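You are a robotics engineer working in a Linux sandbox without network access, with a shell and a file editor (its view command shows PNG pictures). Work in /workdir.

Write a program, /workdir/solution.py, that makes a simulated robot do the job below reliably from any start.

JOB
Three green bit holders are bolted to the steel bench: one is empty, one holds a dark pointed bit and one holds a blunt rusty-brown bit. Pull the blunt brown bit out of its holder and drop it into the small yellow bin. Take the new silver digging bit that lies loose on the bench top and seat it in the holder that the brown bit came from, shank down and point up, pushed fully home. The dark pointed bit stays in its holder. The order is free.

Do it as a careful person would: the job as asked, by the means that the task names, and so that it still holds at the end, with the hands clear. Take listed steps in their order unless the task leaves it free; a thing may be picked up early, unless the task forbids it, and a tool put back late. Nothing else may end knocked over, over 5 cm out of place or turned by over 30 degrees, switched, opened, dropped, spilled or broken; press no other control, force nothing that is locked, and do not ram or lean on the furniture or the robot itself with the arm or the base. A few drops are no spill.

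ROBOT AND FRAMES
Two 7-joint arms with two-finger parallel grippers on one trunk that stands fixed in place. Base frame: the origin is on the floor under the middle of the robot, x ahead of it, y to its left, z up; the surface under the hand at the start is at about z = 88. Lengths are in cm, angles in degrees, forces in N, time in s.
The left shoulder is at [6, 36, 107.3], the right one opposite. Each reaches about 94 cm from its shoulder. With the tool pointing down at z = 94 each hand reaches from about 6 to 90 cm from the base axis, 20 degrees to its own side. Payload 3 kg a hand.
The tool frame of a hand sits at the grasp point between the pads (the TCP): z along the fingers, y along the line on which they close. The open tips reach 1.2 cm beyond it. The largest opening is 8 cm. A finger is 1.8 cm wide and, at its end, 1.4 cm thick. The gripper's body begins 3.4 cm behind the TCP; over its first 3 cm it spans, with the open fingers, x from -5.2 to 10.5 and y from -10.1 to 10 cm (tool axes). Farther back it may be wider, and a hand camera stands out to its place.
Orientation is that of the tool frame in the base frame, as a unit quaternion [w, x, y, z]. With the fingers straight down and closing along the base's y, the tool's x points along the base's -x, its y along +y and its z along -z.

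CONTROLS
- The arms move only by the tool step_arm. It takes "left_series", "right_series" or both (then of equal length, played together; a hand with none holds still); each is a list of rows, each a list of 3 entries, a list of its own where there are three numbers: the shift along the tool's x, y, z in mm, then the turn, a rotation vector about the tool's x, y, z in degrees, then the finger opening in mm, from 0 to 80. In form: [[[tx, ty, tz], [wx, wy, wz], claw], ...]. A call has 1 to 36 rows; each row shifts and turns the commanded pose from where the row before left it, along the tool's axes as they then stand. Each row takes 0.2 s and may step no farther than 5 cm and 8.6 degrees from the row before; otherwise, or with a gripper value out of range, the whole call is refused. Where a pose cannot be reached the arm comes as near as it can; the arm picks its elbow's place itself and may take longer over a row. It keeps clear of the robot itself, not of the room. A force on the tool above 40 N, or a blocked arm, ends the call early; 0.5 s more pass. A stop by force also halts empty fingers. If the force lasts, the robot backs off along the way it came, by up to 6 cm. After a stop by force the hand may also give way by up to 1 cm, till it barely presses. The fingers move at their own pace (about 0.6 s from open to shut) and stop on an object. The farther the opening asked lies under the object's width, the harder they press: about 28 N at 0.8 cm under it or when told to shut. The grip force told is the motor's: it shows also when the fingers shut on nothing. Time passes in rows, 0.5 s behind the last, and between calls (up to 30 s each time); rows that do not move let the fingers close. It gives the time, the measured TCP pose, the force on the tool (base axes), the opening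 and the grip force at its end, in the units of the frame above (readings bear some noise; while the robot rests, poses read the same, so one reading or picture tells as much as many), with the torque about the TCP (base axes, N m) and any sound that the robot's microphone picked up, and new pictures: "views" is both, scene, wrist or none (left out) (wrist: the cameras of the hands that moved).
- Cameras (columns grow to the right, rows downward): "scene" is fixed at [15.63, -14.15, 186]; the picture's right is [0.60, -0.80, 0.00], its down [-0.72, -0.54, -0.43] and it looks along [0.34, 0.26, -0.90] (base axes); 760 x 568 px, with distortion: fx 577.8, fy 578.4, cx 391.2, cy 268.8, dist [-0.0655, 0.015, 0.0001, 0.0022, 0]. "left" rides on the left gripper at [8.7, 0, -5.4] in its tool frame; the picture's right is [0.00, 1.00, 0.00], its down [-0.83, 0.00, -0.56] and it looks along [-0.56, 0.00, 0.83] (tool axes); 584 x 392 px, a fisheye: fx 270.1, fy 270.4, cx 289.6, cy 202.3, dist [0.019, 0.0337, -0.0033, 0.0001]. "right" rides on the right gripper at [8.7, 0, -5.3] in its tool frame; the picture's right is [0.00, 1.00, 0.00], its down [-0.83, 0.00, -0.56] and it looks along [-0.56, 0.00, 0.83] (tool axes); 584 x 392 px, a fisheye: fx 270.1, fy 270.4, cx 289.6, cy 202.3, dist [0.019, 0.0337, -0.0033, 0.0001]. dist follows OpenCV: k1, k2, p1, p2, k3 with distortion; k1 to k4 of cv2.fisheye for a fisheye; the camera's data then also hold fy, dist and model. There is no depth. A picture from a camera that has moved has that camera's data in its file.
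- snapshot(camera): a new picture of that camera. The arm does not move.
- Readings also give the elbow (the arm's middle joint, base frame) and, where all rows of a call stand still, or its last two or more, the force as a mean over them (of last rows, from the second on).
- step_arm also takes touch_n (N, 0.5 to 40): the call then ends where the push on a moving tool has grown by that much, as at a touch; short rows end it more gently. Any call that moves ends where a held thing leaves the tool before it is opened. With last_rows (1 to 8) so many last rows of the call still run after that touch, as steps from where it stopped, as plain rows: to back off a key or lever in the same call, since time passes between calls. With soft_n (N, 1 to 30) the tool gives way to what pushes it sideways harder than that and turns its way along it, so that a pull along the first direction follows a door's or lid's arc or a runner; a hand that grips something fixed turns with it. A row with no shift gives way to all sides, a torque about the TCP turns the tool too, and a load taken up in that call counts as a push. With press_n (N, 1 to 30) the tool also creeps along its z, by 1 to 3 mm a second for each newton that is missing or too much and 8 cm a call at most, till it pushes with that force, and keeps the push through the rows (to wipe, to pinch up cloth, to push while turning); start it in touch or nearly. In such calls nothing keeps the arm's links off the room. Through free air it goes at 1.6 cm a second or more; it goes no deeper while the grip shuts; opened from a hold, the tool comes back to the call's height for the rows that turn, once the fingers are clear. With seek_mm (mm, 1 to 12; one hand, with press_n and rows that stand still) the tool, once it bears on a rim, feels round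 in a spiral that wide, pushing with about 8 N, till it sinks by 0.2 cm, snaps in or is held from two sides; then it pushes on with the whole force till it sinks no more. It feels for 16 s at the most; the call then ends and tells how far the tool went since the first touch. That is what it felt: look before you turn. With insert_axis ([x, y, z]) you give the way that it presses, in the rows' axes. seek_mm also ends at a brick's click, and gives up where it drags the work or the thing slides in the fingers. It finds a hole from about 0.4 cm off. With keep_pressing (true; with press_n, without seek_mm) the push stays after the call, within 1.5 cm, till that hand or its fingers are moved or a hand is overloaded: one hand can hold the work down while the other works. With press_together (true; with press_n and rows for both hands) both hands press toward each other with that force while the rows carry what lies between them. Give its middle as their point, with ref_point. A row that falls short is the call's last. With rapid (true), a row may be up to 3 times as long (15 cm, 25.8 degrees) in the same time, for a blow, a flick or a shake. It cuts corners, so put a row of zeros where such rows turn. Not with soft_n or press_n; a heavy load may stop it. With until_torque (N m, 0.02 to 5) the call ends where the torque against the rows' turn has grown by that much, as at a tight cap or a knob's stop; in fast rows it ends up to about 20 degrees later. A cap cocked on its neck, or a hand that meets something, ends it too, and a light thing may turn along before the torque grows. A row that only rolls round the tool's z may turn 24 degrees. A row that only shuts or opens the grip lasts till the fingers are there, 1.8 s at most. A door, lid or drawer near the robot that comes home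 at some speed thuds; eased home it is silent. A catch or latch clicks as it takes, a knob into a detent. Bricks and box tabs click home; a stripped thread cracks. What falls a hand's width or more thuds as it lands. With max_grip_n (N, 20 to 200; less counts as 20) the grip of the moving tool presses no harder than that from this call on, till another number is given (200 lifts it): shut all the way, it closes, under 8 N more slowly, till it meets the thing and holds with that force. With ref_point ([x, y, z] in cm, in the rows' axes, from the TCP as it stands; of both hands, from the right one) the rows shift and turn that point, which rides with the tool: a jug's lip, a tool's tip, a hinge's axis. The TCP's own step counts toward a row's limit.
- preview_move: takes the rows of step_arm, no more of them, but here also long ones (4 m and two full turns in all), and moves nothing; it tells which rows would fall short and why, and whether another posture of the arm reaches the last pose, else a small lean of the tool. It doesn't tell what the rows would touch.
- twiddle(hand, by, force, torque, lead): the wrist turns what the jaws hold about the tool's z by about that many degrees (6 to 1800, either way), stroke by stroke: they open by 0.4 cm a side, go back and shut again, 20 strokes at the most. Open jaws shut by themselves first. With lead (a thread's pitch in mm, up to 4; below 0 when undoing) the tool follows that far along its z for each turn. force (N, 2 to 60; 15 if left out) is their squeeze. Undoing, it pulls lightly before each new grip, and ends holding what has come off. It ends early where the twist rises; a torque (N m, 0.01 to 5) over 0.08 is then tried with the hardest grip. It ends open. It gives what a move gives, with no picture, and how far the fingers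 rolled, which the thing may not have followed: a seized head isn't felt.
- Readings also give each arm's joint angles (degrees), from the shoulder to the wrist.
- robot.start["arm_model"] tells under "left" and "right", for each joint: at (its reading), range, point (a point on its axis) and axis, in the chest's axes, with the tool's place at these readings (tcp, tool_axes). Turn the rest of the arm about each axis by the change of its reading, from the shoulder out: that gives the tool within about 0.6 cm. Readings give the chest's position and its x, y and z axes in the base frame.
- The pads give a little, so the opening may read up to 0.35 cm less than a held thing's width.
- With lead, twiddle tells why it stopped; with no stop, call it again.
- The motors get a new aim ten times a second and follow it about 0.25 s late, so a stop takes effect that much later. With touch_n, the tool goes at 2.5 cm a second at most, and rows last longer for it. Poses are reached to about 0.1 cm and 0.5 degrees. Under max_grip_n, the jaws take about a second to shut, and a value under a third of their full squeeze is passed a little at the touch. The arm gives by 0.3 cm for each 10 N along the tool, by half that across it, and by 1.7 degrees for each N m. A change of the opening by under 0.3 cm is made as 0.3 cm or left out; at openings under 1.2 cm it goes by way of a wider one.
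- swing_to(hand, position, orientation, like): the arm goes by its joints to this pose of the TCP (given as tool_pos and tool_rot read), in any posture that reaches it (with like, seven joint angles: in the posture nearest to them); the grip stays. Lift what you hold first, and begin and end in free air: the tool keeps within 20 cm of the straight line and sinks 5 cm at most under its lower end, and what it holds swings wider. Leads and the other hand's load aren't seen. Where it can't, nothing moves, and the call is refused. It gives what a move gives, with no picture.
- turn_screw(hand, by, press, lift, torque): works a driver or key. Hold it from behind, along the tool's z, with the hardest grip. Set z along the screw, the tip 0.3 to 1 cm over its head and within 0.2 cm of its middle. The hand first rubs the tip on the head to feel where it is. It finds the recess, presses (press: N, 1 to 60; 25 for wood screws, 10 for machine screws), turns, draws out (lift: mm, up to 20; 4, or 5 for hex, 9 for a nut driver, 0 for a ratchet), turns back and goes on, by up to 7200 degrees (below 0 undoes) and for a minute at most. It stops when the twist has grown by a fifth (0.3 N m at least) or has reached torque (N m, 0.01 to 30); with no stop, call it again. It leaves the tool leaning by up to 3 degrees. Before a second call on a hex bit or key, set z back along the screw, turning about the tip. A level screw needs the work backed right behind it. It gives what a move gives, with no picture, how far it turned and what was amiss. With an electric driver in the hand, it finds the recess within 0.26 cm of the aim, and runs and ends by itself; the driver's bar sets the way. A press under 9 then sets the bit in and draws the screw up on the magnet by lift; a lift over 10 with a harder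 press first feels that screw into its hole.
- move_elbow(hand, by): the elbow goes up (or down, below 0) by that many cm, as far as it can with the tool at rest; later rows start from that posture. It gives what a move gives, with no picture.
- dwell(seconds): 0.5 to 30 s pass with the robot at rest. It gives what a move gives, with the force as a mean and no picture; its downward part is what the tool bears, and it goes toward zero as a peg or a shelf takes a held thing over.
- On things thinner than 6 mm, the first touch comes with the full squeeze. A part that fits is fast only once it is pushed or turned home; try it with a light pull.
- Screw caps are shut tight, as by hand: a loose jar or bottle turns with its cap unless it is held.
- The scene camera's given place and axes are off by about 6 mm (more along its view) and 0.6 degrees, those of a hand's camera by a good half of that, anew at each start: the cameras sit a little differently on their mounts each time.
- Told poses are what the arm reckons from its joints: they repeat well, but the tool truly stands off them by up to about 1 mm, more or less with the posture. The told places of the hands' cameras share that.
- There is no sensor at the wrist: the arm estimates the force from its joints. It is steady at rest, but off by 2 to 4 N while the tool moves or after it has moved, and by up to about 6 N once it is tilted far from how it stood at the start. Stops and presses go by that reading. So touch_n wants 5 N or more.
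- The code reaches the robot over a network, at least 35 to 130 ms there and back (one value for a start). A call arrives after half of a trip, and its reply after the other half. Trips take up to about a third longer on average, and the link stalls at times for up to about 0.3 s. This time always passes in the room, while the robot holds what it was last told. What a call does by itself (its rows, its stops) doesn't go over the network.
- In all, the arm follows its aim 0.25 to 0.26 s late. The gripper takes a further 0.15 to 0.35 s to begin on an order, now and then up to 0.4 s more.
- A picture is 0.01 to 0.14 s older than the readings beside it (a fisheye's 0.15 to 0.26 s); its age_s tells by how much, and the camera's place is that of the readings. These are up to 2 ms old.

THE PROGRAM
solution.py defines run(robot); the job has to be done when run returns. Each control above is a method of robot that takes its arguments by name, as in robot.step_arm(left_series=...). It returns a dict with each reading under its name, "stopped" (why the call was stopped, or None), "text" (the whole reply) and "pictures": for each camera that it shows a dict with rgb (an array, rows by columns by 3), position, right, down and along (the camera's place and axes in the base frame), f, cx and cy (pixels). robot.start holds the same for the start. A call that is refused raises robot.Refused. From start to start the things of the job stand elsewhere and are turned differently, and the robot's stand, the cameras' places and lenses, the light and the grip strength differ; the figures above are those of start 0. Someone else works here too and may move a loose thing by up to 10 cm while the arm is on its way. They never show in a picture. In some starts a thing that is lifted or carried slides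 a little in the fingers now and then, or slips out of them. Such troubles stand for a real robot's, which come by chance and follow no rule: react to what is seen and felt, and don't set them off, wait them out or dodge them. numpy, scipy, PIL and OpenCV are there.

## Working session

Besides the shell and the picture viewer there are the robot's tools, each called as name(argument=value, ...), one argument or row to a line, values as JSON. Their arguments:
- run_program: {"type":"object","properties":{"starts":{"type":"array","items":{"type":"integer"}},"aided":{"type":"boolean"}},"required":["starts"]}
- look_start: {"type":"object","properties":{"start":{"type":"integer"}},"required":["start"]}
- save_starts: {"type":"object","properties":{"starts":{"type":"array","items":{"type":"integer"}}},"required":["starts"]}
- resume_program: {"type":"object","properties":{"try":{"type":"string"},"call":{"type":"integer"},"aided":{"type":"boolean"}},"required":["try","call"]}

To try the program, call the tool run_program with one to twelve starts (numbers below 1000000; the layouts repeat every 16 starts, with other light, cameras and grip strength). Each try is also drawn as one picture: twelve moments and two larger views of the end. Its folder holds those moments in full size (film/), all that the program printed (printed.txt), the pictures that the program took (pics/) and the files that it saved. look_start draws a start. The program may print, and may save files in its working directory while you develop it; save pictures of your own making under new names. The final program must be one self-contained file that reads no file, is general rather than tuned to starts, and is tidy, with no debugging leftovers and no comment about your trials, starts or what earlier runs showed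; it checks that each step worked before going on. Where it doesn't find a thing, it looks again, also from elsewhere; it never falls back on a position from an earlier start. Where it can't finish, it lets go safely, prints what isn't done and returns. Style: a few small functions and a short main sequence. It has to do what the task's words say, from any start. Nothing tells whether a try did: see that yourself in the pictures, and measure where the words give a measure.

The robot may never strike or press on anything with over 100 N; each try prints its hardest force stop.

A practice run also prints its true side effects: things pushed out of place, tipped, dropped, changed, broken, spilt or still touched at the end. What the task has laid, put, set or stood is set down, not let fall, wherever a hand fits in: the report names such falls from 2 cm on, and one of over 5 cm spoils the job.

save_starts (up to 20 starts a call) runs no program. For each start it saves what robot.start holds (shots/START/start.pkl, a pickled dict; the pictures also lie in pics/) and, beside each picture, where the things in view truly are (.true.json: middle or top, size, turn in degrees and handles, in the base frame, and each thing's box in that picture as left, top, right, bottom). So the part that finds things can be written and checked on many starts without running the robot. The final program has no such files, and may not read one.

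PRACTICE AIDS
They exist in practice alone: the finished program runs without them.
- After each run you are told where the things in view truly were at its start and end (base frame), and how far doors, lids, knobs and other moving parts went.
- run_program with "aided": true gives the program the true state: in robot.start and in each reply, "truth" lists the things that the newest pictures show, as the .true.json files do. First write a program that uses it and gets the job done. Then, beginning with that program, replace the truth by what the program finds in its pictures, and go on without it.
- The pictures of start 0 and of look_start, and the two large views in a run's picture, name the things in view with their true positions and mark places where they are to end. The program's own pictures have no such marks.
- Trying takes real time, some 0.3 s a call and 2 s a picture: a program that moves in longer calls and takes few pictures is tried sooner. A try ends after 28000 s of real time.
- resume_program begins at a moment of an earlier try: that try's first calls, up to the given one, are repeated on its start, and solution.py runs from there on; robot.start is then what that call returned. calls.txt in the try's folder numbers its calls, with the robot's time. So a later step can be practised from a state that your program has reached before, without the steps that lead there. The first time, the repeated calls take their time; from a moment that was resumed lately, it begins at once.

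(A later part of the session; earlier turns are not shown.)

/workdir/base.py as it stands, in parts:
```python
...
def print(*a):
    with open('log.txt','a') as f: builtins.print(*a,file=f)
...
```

run_program(
  starts=[845426,878747],
  aided=true,
)

```text
start 845426: the program ran to its end; ended at 194 s after 107 calls; force stops 0; side effects: none; picture: runs/024_start845426/film.png
truly, at the start (base frame, cm): first bit holder middle [33.0, 12.0, 90.4], turned 90.0 degrees; blunt digging bit middle [33.0, 12.0, 92.4], turned 90.0 degrees; swarf bin middle [73.1, 26.0, 91.7], turned -142.0 degrees; new digging bit middle [54.0, -8.9, 89.6], turned -180.0 degrees; rivet press crank middle [45.0, -21.9, 110.3], turned to 0.0 degrees (shut 0.0, open 1130.0); rivet press ram middle [45.0, -27.0, 98.0], slid to 0.0 (shut 0.0, open 2.6); first tooth nut middle [52.0, 3.0, 94.0], turned to 45.0 degrees (shut -1080.0, open 60.0); third tooth nut middle [52.0, 27.0, 94.0], turned to 45.0 degrees (shut -1080.0, open 60.0); headed boom pin middle [34.0, -5.0, 95.7], slid to 0.0 (shut 0.0, open 1.2); part-worn digging bit middle [33.0, 20.5, 93.0], turned 90.0 degrees; joining pin middle [71.0, -15.0, 90.9], slid to 0.0 (shut 0.0, open 1.0); second tooth nut middle [52.0, 15.0, 94.0], turned to 45.0 degrees (shut -1080.0, open 60.0); joining link middle [71.0, -15.0, 89.8], turned 90.0 degrees; new spark plug middle [58.0, 45.0, 90.8], turned 90.0 degrees; hub bearing middle [69.0, -33.0, 93.3], slid to 0.0 (shut 0.0, open 1.5); idler hub middle [69.0, -33.0, 90.2], turned 90.0 degrees
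truly, at the end (base frame, cm): first bit holder middle [33.0, 12.0, 90.4], turned 90.0 degrees; blunt digging bit middle [73.7, 24.9, 91.6], turned 81.0 degrees; swarf bin middle [73.1, 26.0, 91.7], turned -142.0 degrees; new digging bit middle [33.0, 12.0, 93.3], turned 90.0 degrees; arbor press lever middle [44.4, -53.2, 134.4], turned to -0.0 degrees (shut 0.0, open 110.0); rivet press crank middle [45.0, -21.9, 110.3], turned to 0.0 degrees (shut 0.0, open 1130.0); arbor press ram middle [52.0, -59.0, 114.2], slid to -0.0 (shut 0.0, open 7.0); rivet press ram middle [45.0, -27.0, 98.0], slid to 0.0 (shut 0.0, open 2.6); part-worn digging bit middle [33.0, 20.5, 93.0], turned 90.0 degrees
truly, parts that move: rivet press crank turns from 0 (shut) to 1130 (open) degrees: 0 at the start, 0 to 0 on the way, 0 at the end; rivet press ram slides from 0 (shut) to 26 (open) mm: 0 at the start, 0 to 0 on the way, 0 at the end; first tooth nut turns from -1080 (shut) to 60 (open) degrees: 45 at the start, 45 to 45 on the way, 45 at the end; third tooth nut turns from -1080 (shut) to 60 (open) degrees: 45 at the start, 45 to 45 on the way, 45 at the end; headed boom pin slides from 0 (shut) to 12 (open) mm: 0 at the start, 0 to 0 on the way, 0 at the end; joining pin slides from 0 (shut) to 10 (open) mm: 0 at the start, 0 to 0 on the way, 0 at the end; second tooth nut turns from -1080 (shut) to 60 (open) degrees: 45 at the start, 45 to 45 on the way, 45 at the end; hub bearing slides from 0 (shut) to 15 (open) mm: 0 at the start, 0 to 0 on the way, 0 at the end
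bin from [ 53.  17. 192.] [74.3 25.7 88. ]
bin from [ 82.  24. 111.] [73.6 24.9 88. ]
bin from [ 82.  23. 111.] [73.6 25.  88. ]
142 ['move', 'feels_caught', 'insert'] stopped in row 4 (left hand): the force on the tool changed by as much as was asked; the commanded pose now lies on the row's line, as far along as the tool got [33.  11.9 94.9] [0.9, 2.7, 1.5]
164 ['move', 'press_home', 'keep_trying'] stopped in row 31 (left hand): the force on the tool changed by as much as was asked; the commanded pose now lies on the row's line, as far along as the tool got [33.1 11.8 95.5] [-1.7, 1.3, 4.0]
179 ['move', 'press_home', 'keep_trying'] stopped in row 27 (left hand): the force on the tool changed by as much as was asked; the commanded pose now lies on the row's line, as far along as the tool got [33.2 11.9 96.1] [0.6, 5.3, 8.0]
Done.

start 878747: the program ran to its end; ended at 228 s after 125 calls; force stops 0; side effects: none; picture: runs/024_start878747/film.png
truly, at the start (base frame, cm): first bit holder middle [33.0, 12.0, 90.4], turned 90.0 degrees; blunt digging bit middle [33.0, 12.0, 92.4], turned 90.0 degrees; swarf bin middle [69.6, 18.0, 91.7], turned 76.0 degrees; new digging bit middle [54.0, -8.9, 89.6], turned -180.0 degrees; rivet press crank middle [45.0, -21.9, 110.3], turned to 0.0 degrees (shut 0.0, open 1130.0); third tooth nut middle [52.0, 27.0, 94.0], turned to 45.0 degrees (shut -1080.0, open 60.0); new spark plug middle [58.0, 45.0, 90.8], turned 90.0 degrees; used oil filter middle [55.0, 67.5, 98.9], turned 90.0 degrees; rivet press ram middle [45.0, -27.0, 98.0], slid to 0.0 (shut 0.0, open 2.6); first tooth nut middle [52.0, 3.0, 94.0], turned to 45.0 degrees (shut -1080.0, open 60.0); new oil filter middle [71.0, 52.0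, 92.4], turned 90.0 degrees; bench engine starter handle middle [68.7, 74.5, 110.5], slid to -0.0 (shut 0.0, open 60.0); joining pin middle [71.0, -15.0, 90.9], slid to 0.0 (shut 0.0, open 1.0); headed boom pin middle [34.0, -5.0, 95.7], slid to 0.0 (shut 0.0, open 1.2); second tooth nut middle [52.0, 15.0, 94.0], turned to 45.0 degrees (shut -1080.0, open 60.0); joining link middle [71.0, -15.0, 89.8], turned 90.0 degrees
truly, at the end (base frame, cm): first bit holder middle [33.0, 12.0, 90.4], turned 90.0 degrees; blunt digging bit middle [69.2, 18.1, 91.6], turned 75.0 degrees; swarf bin middle [69.6, 18.0, 91.7], turned 76.0 degrees; new digging bit middle [33.0, 12.0, 93.3], turned 90.0 degrees; arbor press lever middle [44.4, -53.2, 134.4], turned to -0.0 degrees (shut 0.0, open 110.0); rivet press crank middle [45.0, -21.9, 110.3], turned to 0.0 degrees (shut 0.0, open 1130.0); arbor press ram middle [52.0, -59.0, 114.2], slid to -0.0 (shut 0.0, open 7.0); rivet press ram middle [45.0, -27.0, 98.0], slid to 0.0 (shut 0.0, open 2.6)
truly, parts that move: rivet press crank turns from 0 (shut) to 1130 (open) degrees: 0 at the start, 0 to 0 on the way, 0 at the end; third tooth nut turns from -1080 (shut) to 60 (open) degrees: 45 at the start, 45 to 45 on the way, 45 at the end; rivet press ram slides from 0 (shut) to 26 (open) mm: 0 at the start, 0 to 0 on the way, 0 at the end; first tooth nut turns from -1080 (shut) to 60 (open) degrees: 45 at the start, 45 to 45 on the way, 45 at the end; bench engine starter handle slides from 0 (shut) to 600 (open) mm: -0 at the start, -0 to -0 on the way, -0 at the end; joining pin slides from 0 (shut) to 10 (open) mm: 0 at the start, 0 to 0 on the way, 0 at the end; headed boom pin slides from 0 (shut) to 12 (open) mm: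 0 at the start, 0 to 0 on the way, 0 at the end; second tooth nut turns from -1080 (shut) to 60 (open) degrees: 45 at the start, 45 to 45 on the way, 45 at the end
bin from [ 20.  34. 185.] None
bin from [ 20.  34. 185.] None
bin from [ 42.  16. 132.] [68.4 18.6 88. ]
bin from [ 77.  17. 111.] [69.2 18.1 88. ]
bin from [ 78.  16. 111.] [69.2 18.2 88. ]
175 ['move', 'feels_caught', 'insert'] stopped in row 3 (left hand): the force on the tool changed by as much as was asked; the commanded pose now lies on the row's line, as far along as the tool got [33.  12.  94.9] [1.6, -1.1, -2.4]
198 ['move', 'press_home', 'keep_trying'] stopped in row 29 (left hand): the force on the tool changed by as much as was asked; the commanded pose now lies on the row's line, as far along as the tool got [33.1 11.9 95.5] [-1.1, 0.3, -2.6]
212 ['move', 'press_home', 'keep_trying'] stopped in row 26 (left hand): the force on the tool changed by as much as was asked; the commanded pose now lies on the row's line, as far along as the tool got [33.  12.  96.1] [-0.8, 1.8, 7.3]
Done.
```

```bash
cd /workdir && cp main.py solution.py && cmp solution.py runs/023_start845426/solution.py && echo restored
```

```text
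restored
```

View /workdir/runs/023_start878747/pics/012_scene.png

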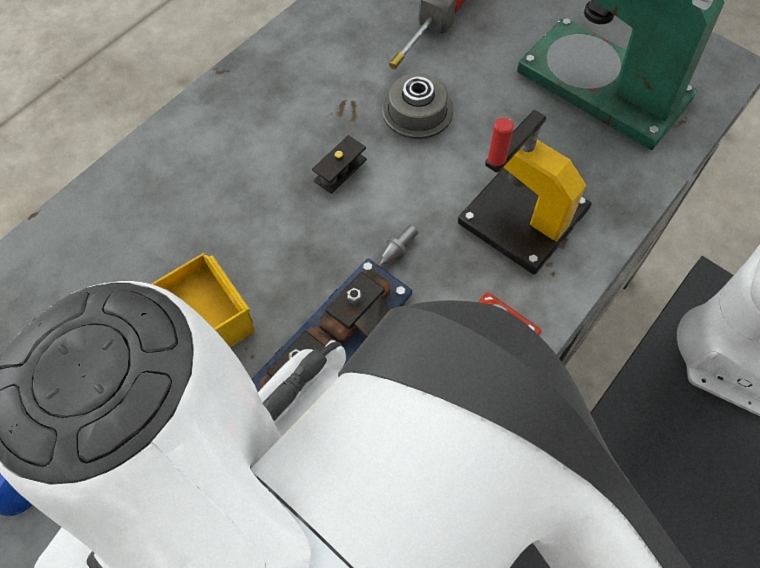

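```bash
cd /workdir && paste runs/023_start845426/calls.txt runs/024_start845426/calls.txt | awk '{d1=$2-p1; d2=$6-p2; p1=$2; p2=$6; printf "%s %s %s  dur %.1f vs %.1f\n",$1,$2,$4,d1,d2}' | sed -n '26,36p;60,107p'
```

```text
26 29.5 snapshot  dur 0.1 vs 0.1
27 33.1 step_arm  dur 3.6 vs 3.8
28 33.9 step_arm  dur 0.8 vs 0.8
29 34.9 step_arm  dur 1.0 vs 1.0
30 37.8 step_arm  dur 2.9 vs 2.9
31 39.7 step_arm  dur 1.9 vs 1.8
32 42.0 step_arm  dur 2.3 vs 2.5
33 43.0 step_arm  dur 1.0 vs 0.9
34 46.4 step_arm  dur 3.4 vs 3.4
35 47.4 dwell  dur 1.0 vs 1.0
36 47.4 snapshot  dur 0.0 vs 0.1
60 104.0 dwell  dur 1.1 vs 1.0
61 104.0 snapshot  dur 0.0 vs 0.1
62 112.1 step_arm  dur 8.1 vs 8.2
63 114.0 step_arm  dur 1.9 vs 1.4
64 115.5 step_arm  dur 1.5 vs 1.5
65 116.9 step_arm  dur 1.4 vs 1.4
66 120.5 step_arm  dur 3.6 vs 3.6
67 121.4 step_arm  dur 0.9 vs 0.9
68 122.5 dwell  dur 1.1 vs 1.1
69 122.5 snapshot  dur 0.0 vs 0.0
70 127.1 step_arm  dur 4.6 vs 4.6
71 128.1 dwell  dur 1.0 vs 1.0
72 128.2 snapshot  dur 0.1 vs 0.1
73 132.6 step_arm  dur 4.4 vs 4.3
74 134.9 step_arm  dur 2.3 vs 2.4
75 136.0 dwell  dur 1.1 vs 1.0
76 136.0 snapshot  dur 0.0 vs 0.1
77 140.4 step_arm  dur 4.4 vs 4.3
78 141.2 step_arm  dur 0.8 vs 0.8
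79 143.0 step_arm  dur 1.8 vs 1.5
80 144.3 step_arm  dur 1.3 vs 1.4
81 147.3 step_arm  dur 3.0 vs 2.9
82 148.3 dwell  dur 1.0 vs 1.1
83 148.4 snapshot  dur 0.1 vs 0.0
84 151.3 step_arm  dur 2.9 vs 3.0
85 152.4 dwell  dur 1.1 vs 1.0
86 152.4 snapshot  dur 0.0 vs 0.1
87 154.2 step_arm  dur 1.8 vs 1.5
88 155.3 step_arm  dur 1.1 vs 1.1
89 156.7 step_arm  dur 1.4 vs 1.4
90 164.1 step_arm  dur 7.4 vs 6.8
91 165.5 step_arm  dur 1.4 vs 1.8
92 166.8 step_arm  dur 1.3 vs 1.1
93 169.8 step_arm  dur 3.0 vs 3.1
94 170.9 step_arm  dur 1.1 vs 1.2
95 172.3 step_arm  dur 1.4 vs 1.1
96 178.0 step_arm  dur 5.7 vs 5.9
97 179.8 step_arm  dur 1.8 vs 1.6
98 180.9 step_arm  dur 1.1 vs 1.1
99 181.7 step_arm  dur 0.8 vs 0.8
100 182.8 dwell  dur 1.1 vs 1.0
101 182.8 snapshot  dur 0.0 vs 0.1
102 185.8 step_arm  dur 3.0 vs 3.0
103 186.8 dwell  dur 1.0 vs 1.0
104 186.8 snapshot  dur 0.0 vs 0.0
105 189.6 step_arm  dur 2.8 vs 2.8
106 192.6 step_arm  dur 3.0 vs 2.9
107 193.9 swing_to  dur 1.3 vs 1.4
```

```bash
cd /workdir && cat > solution.py <<'EOF'
def run(robot):
    print(robot.start["stopped"], robot.start["left_tool_pos"])
    print([l for l in robot.start["text"].splitlines() if "snap" in l or "sound" in l])
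EOF
```

```text
(no output)
```

resume_program(
  try="023_start845426",
  call=90,
)

```text
start 845426: the program ran to its end; ended at 164 s after 0 calls; force stops 1, the hardest at 40 N; side effects: new bit is still touched; picture: runs/025_start845426/film.png
truly, at the start (base frame, cm): first bit holder middle [33.0, 12.0, 90.4], turned 90.0 degrees; blunt digging bit middle [33.0, 12.0, 92.4], turned 90.0 degrees; swarf bin middle [73.1, 26.0, 91.7], turned -142.0 degrees; new digging bit middle [54.0, -8.9, 89.6], turned -180.0 degrees; rivet press crank middle [45.0, -21.9, 110.3], turned to 0.0 degrees (shut 0.0, open 1130.0); rivet press ram middle [45.0, -27.0, 98.0], slid to 0.0 (shut 0.0, open 2.6); first tooth nut middle [52.0, 3.0, 94.0], turned to 45.0 degrees (shut -1080.0, open 60.0); third tooth nut middle [52.0, 27.0, 94.0], turned to 45.0 degrees (shut -1080.0, open 60.0); headed boom pin middle [34.0, -5.0, 95.7], slid to 0.0 (shut 0.0, open 1.2); part-worn digging bit middle [33.0, 20.5, 93.0], turned 90.0 degrees; joining pin middle [71.0, -15.0, 90.9], slid to 0.0 (shut 0.0, open 1.0); second tooth nut middle [52.0, 15.0, 94.0], turned to 45.0 degrees (shut -1080.0, open 60.0); joining link middle [71.0, -15.0, 89.8], turned 90.0 degrees; new spark plug middle [58.0, 45.0, 90.8], turned 90.0 degrees; hub bearing middle [69.0, -33.0, 93.3], slid to 0.0 (shut 0.0, open 1.5); idler hub middle [69.0, -33.0, 90.2], turned 90.0 degrees
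truly, at the end (base frame, cm): first bit holder middle [33.0, 12.0, 90.4], turned 90.0 degrees; blunt digging bit middle [73.6, 24.9, 91.6], turned 82.0 degrees; swarf bin middle [73.1, 26.0, 91.7], turned -142.0 degrees; new digging bit middle [33.0, 12.0, 93.3], turned 90.0 degrees; part-worn digging bit middle [33.0, 20.5, 93.0], turned 90.0 degrees; headed boom pin middle [34.0, -5.0, 95.7], slid to 0.0 (shut 0.0, open 1.2); second tooth nut middle [52.0, 15.0, 94.0], turned to 45.0 degrees (shut -1080.0, open 60.0); first tooth nut middle [52.0, 3.0, 94.0], turned to 45.0 degrees (shut -1080.0, open 60.0); arbor press lever middle [44.4, -53.2, 134.4], turned to -0.0 degrees (shut 0.0, open 110.0); third tooth nut middle [52.0, 27.0, 94.0], turned to 45.0 degrees (shut -1080.0, open 60.0); rivet press crank middle [45.0, -21.9, 110.3], turned to 0.0 degrees (shut 0.0, open 1130.0); arbor press ram middle [52.0, -59.0, 114.2], slid to -0.0 (shut 0.0, open 7.0); rivet press ram middle [45.0, -27.0, 98.0], slid to 0.0 (shut 0.0, open 2.6); new spark plug middle [58.0, 45.0, 90.8], turned 90.0 degrees
truly, parts that move: rivet press crank turns from 0 (shut) to 1130 (open) degrees: 0 at the start, 0 to 0 on the way, 0 at the end; rivet press ram slides from 0 (shut) to 26 (open) mm: 0 at the start, 0 to 0 on the way, 0 at the end; first tooth nut turns from -1080 (shut) to 60 (open) degrees: 45 at the start, 45 to 45 on the way, 45 at the end; third tooth nut turns from -1080 (shut) to 60 (open) degrees: 45 at the start, 45 to 45 on the way, 45 at the end; headed boom pin slides from 0 (shut) to 12 (open) mm: 0 at the start, 0 to 0 on the way, 0 at the end; joining pin slides from 0 (shut) to 10 (open) mm: 0 at the start, 0 to 0 on the way, 0 at the end; second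 tooth nut turns from -1080 (shut) to 60 (open) degrees: 45 at the start, 45 to 45 on the way, 45 at the end; hub bearing slides from 0 (shut) to 15 (open) mm: 0 at the start, 0 to 0 on the way, 0 at the end
stopped in row 34 (left hand): the force on the tool passed its limit at 40 N (the readings are from after the stop); the commanded pose is now the measured one [33.05, 11.86, 94.03]
['heard: snap']
```

resume_program(
  try="023_start845426",
  call=96,
)

```text
start 845426: the program ran to its end; ended at 178 s after 0 calls; force stops 1, the hardest at 40 N; side effects: new bit is still touched; picture: runs/026_start845426/film.png
truly, at the start (base frame, cm): first bit holder middle [33.0, 12.0, 90.4], turned 90.0 degrees; blunt digging bit middle [33.0, 12.0, 92.4], turned 90.0 degrees; swarf bin middle [73.1, 26.0, 91.7], turned -142.0 degrees; new digging bit middle [54.0, -8.9, 89.6], turned -180.0 degrees; rivet press crank middle [45.0, -21.9, 110.3], turned to 0.0 degrees (shut 0.0, open 1130.0); rivet press ram middle [45.0, -27.0, 98.0], slid to 0.0 (shut 0.0, open 2.6); first tooth nut middle [52.0, 3.0, 94.0], turned to 45.0 degrees (shut -1080.0, open 60.0); third tooth nut middle [52.0, 27.0, 94.0], turned to 45.0 degrees (shut -1080.0, open 60.0); headed boom pin middle [34.0, -5.0, 95.7], slid to 0.0 (shut 0.0, open 1.2); part-worn digging bit middle [33.0, 20.5, 93.0], turned 90.0 degrees; joining pin middle [71.0, -15.0, 90.9], slid to 0.0 (shut 0.0, open 1.0); second tooth nut middle [52.0, 15.0, 94.0], turned to 45.0 degrees (shut -1080.0, open 60.0); joining link middle [71.0, -15.0, 89.8], turned 90.0 degrees; new spark plug middle [58.0, 45.0, 90.8], turned 90.0 degrees; hub bearing middle [69.0, -33.0, 93.3], slid to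 0.0 (shut 0.0, open 1.5); idler hub middle [69.0, -33.0, 90.2], turned 90.0 degrees
truly, at the end (base frame, cm): first bit holder middle [33.0, 12.0, 90.4], turned 90.0 degrees; blunt digging bit middle [73.6, 24.9, 91.6], turned 82.0 degrees; swarf bin middle [73.1, 26.0, 91.7], turned -142.0 degrees; new digging bit middle [33.0, 12.0, 93.3], turned 90.0 degrees; part-worn digging bit middle [33.0, 20.5, 93.0], turned 90.0 degrees; headed boom pin middle [34.0, -5.0, 95.7], slid to 0.0 (shut 0.0, open 1.2); second tooth nut middle [52.0, 15.0, 94.0], turned to 45.0 degrees (shut -1080.0, open 60.0); first tooth nut middle [52.0, 3.0, 94.0], turned to 45.0 degrees (shut -1080.0, open 60.0); arbor press lever middle [44.4, -53.2, 134.4], turned to -0.0 degrees (shut 0.0, open 110.0); third tooth nut middle [52.0, 27.0, 94.0], turned to 45.0 degrees (shut -1080.0, open 60.0); rivet press crank middle [45.0, -21.9, 110.3], turned to 0.0 degrees (shut 0.0, open 1130.0); arbor press ram middle [52.0, -59.0, 114.2], slid to -0.0 (shut 0.0, open 7.0); rivet press ram middle [45.0, -27.0, 98.0], slid to 0.0 (shut 0.0, open 2.6); new spark plug middle [58.0, 45.0, 90.8], turned 90.0 degrees
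truly, parts that move: rivet press crank turns from 0 (shut) to 1130 (open) degrees: 0 at the start, 0 to 0 on the way, 0 at the end; rivet press ram slides from 0 (shut) to 26 (open) mm: 0 at the start, 0 to 0 on the way, 0 at the end; first tooth nut turns from -1080 (shut) to 60 (open) degrees: 45 at the start, 45 to 45 on the way, 45 at the end; third tooth nut turns from -1080 (shut) to 60 (open) degrees: 45 at the start, 45 to 45 on the way, 45 at the end; headed boom pin slides from 0 (shut) to 12 (open) mm: 0 at the start, 0 to 0 on the way, 0 at the end; joining pin slides from 0 (shut) to 10 (open) mm: 0 at the start, 0 to 0 on the way, 0 at the end; second tooth nut turns from -1080 (shut) to 60 (open) degrees: 45 at the start, 45 to 45 on the way, 45 at the end; hub bearing slides from 0 (shut) to 15 (open) mm: 0 at the start, 0 to 0 on the way, 0 at the end
stopped in row 26 (left hand): the force on the tool changed by as much as was asked; the commanded pose now lies on the row's line, as far along as the tool got [33.13, 11.98, 96.15]
[]
```

```bash
cd /workdir && cp main.py solution.py && cmp solution.py runs/023_start845426/solution.py && echo restored
```

```text
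restored
```

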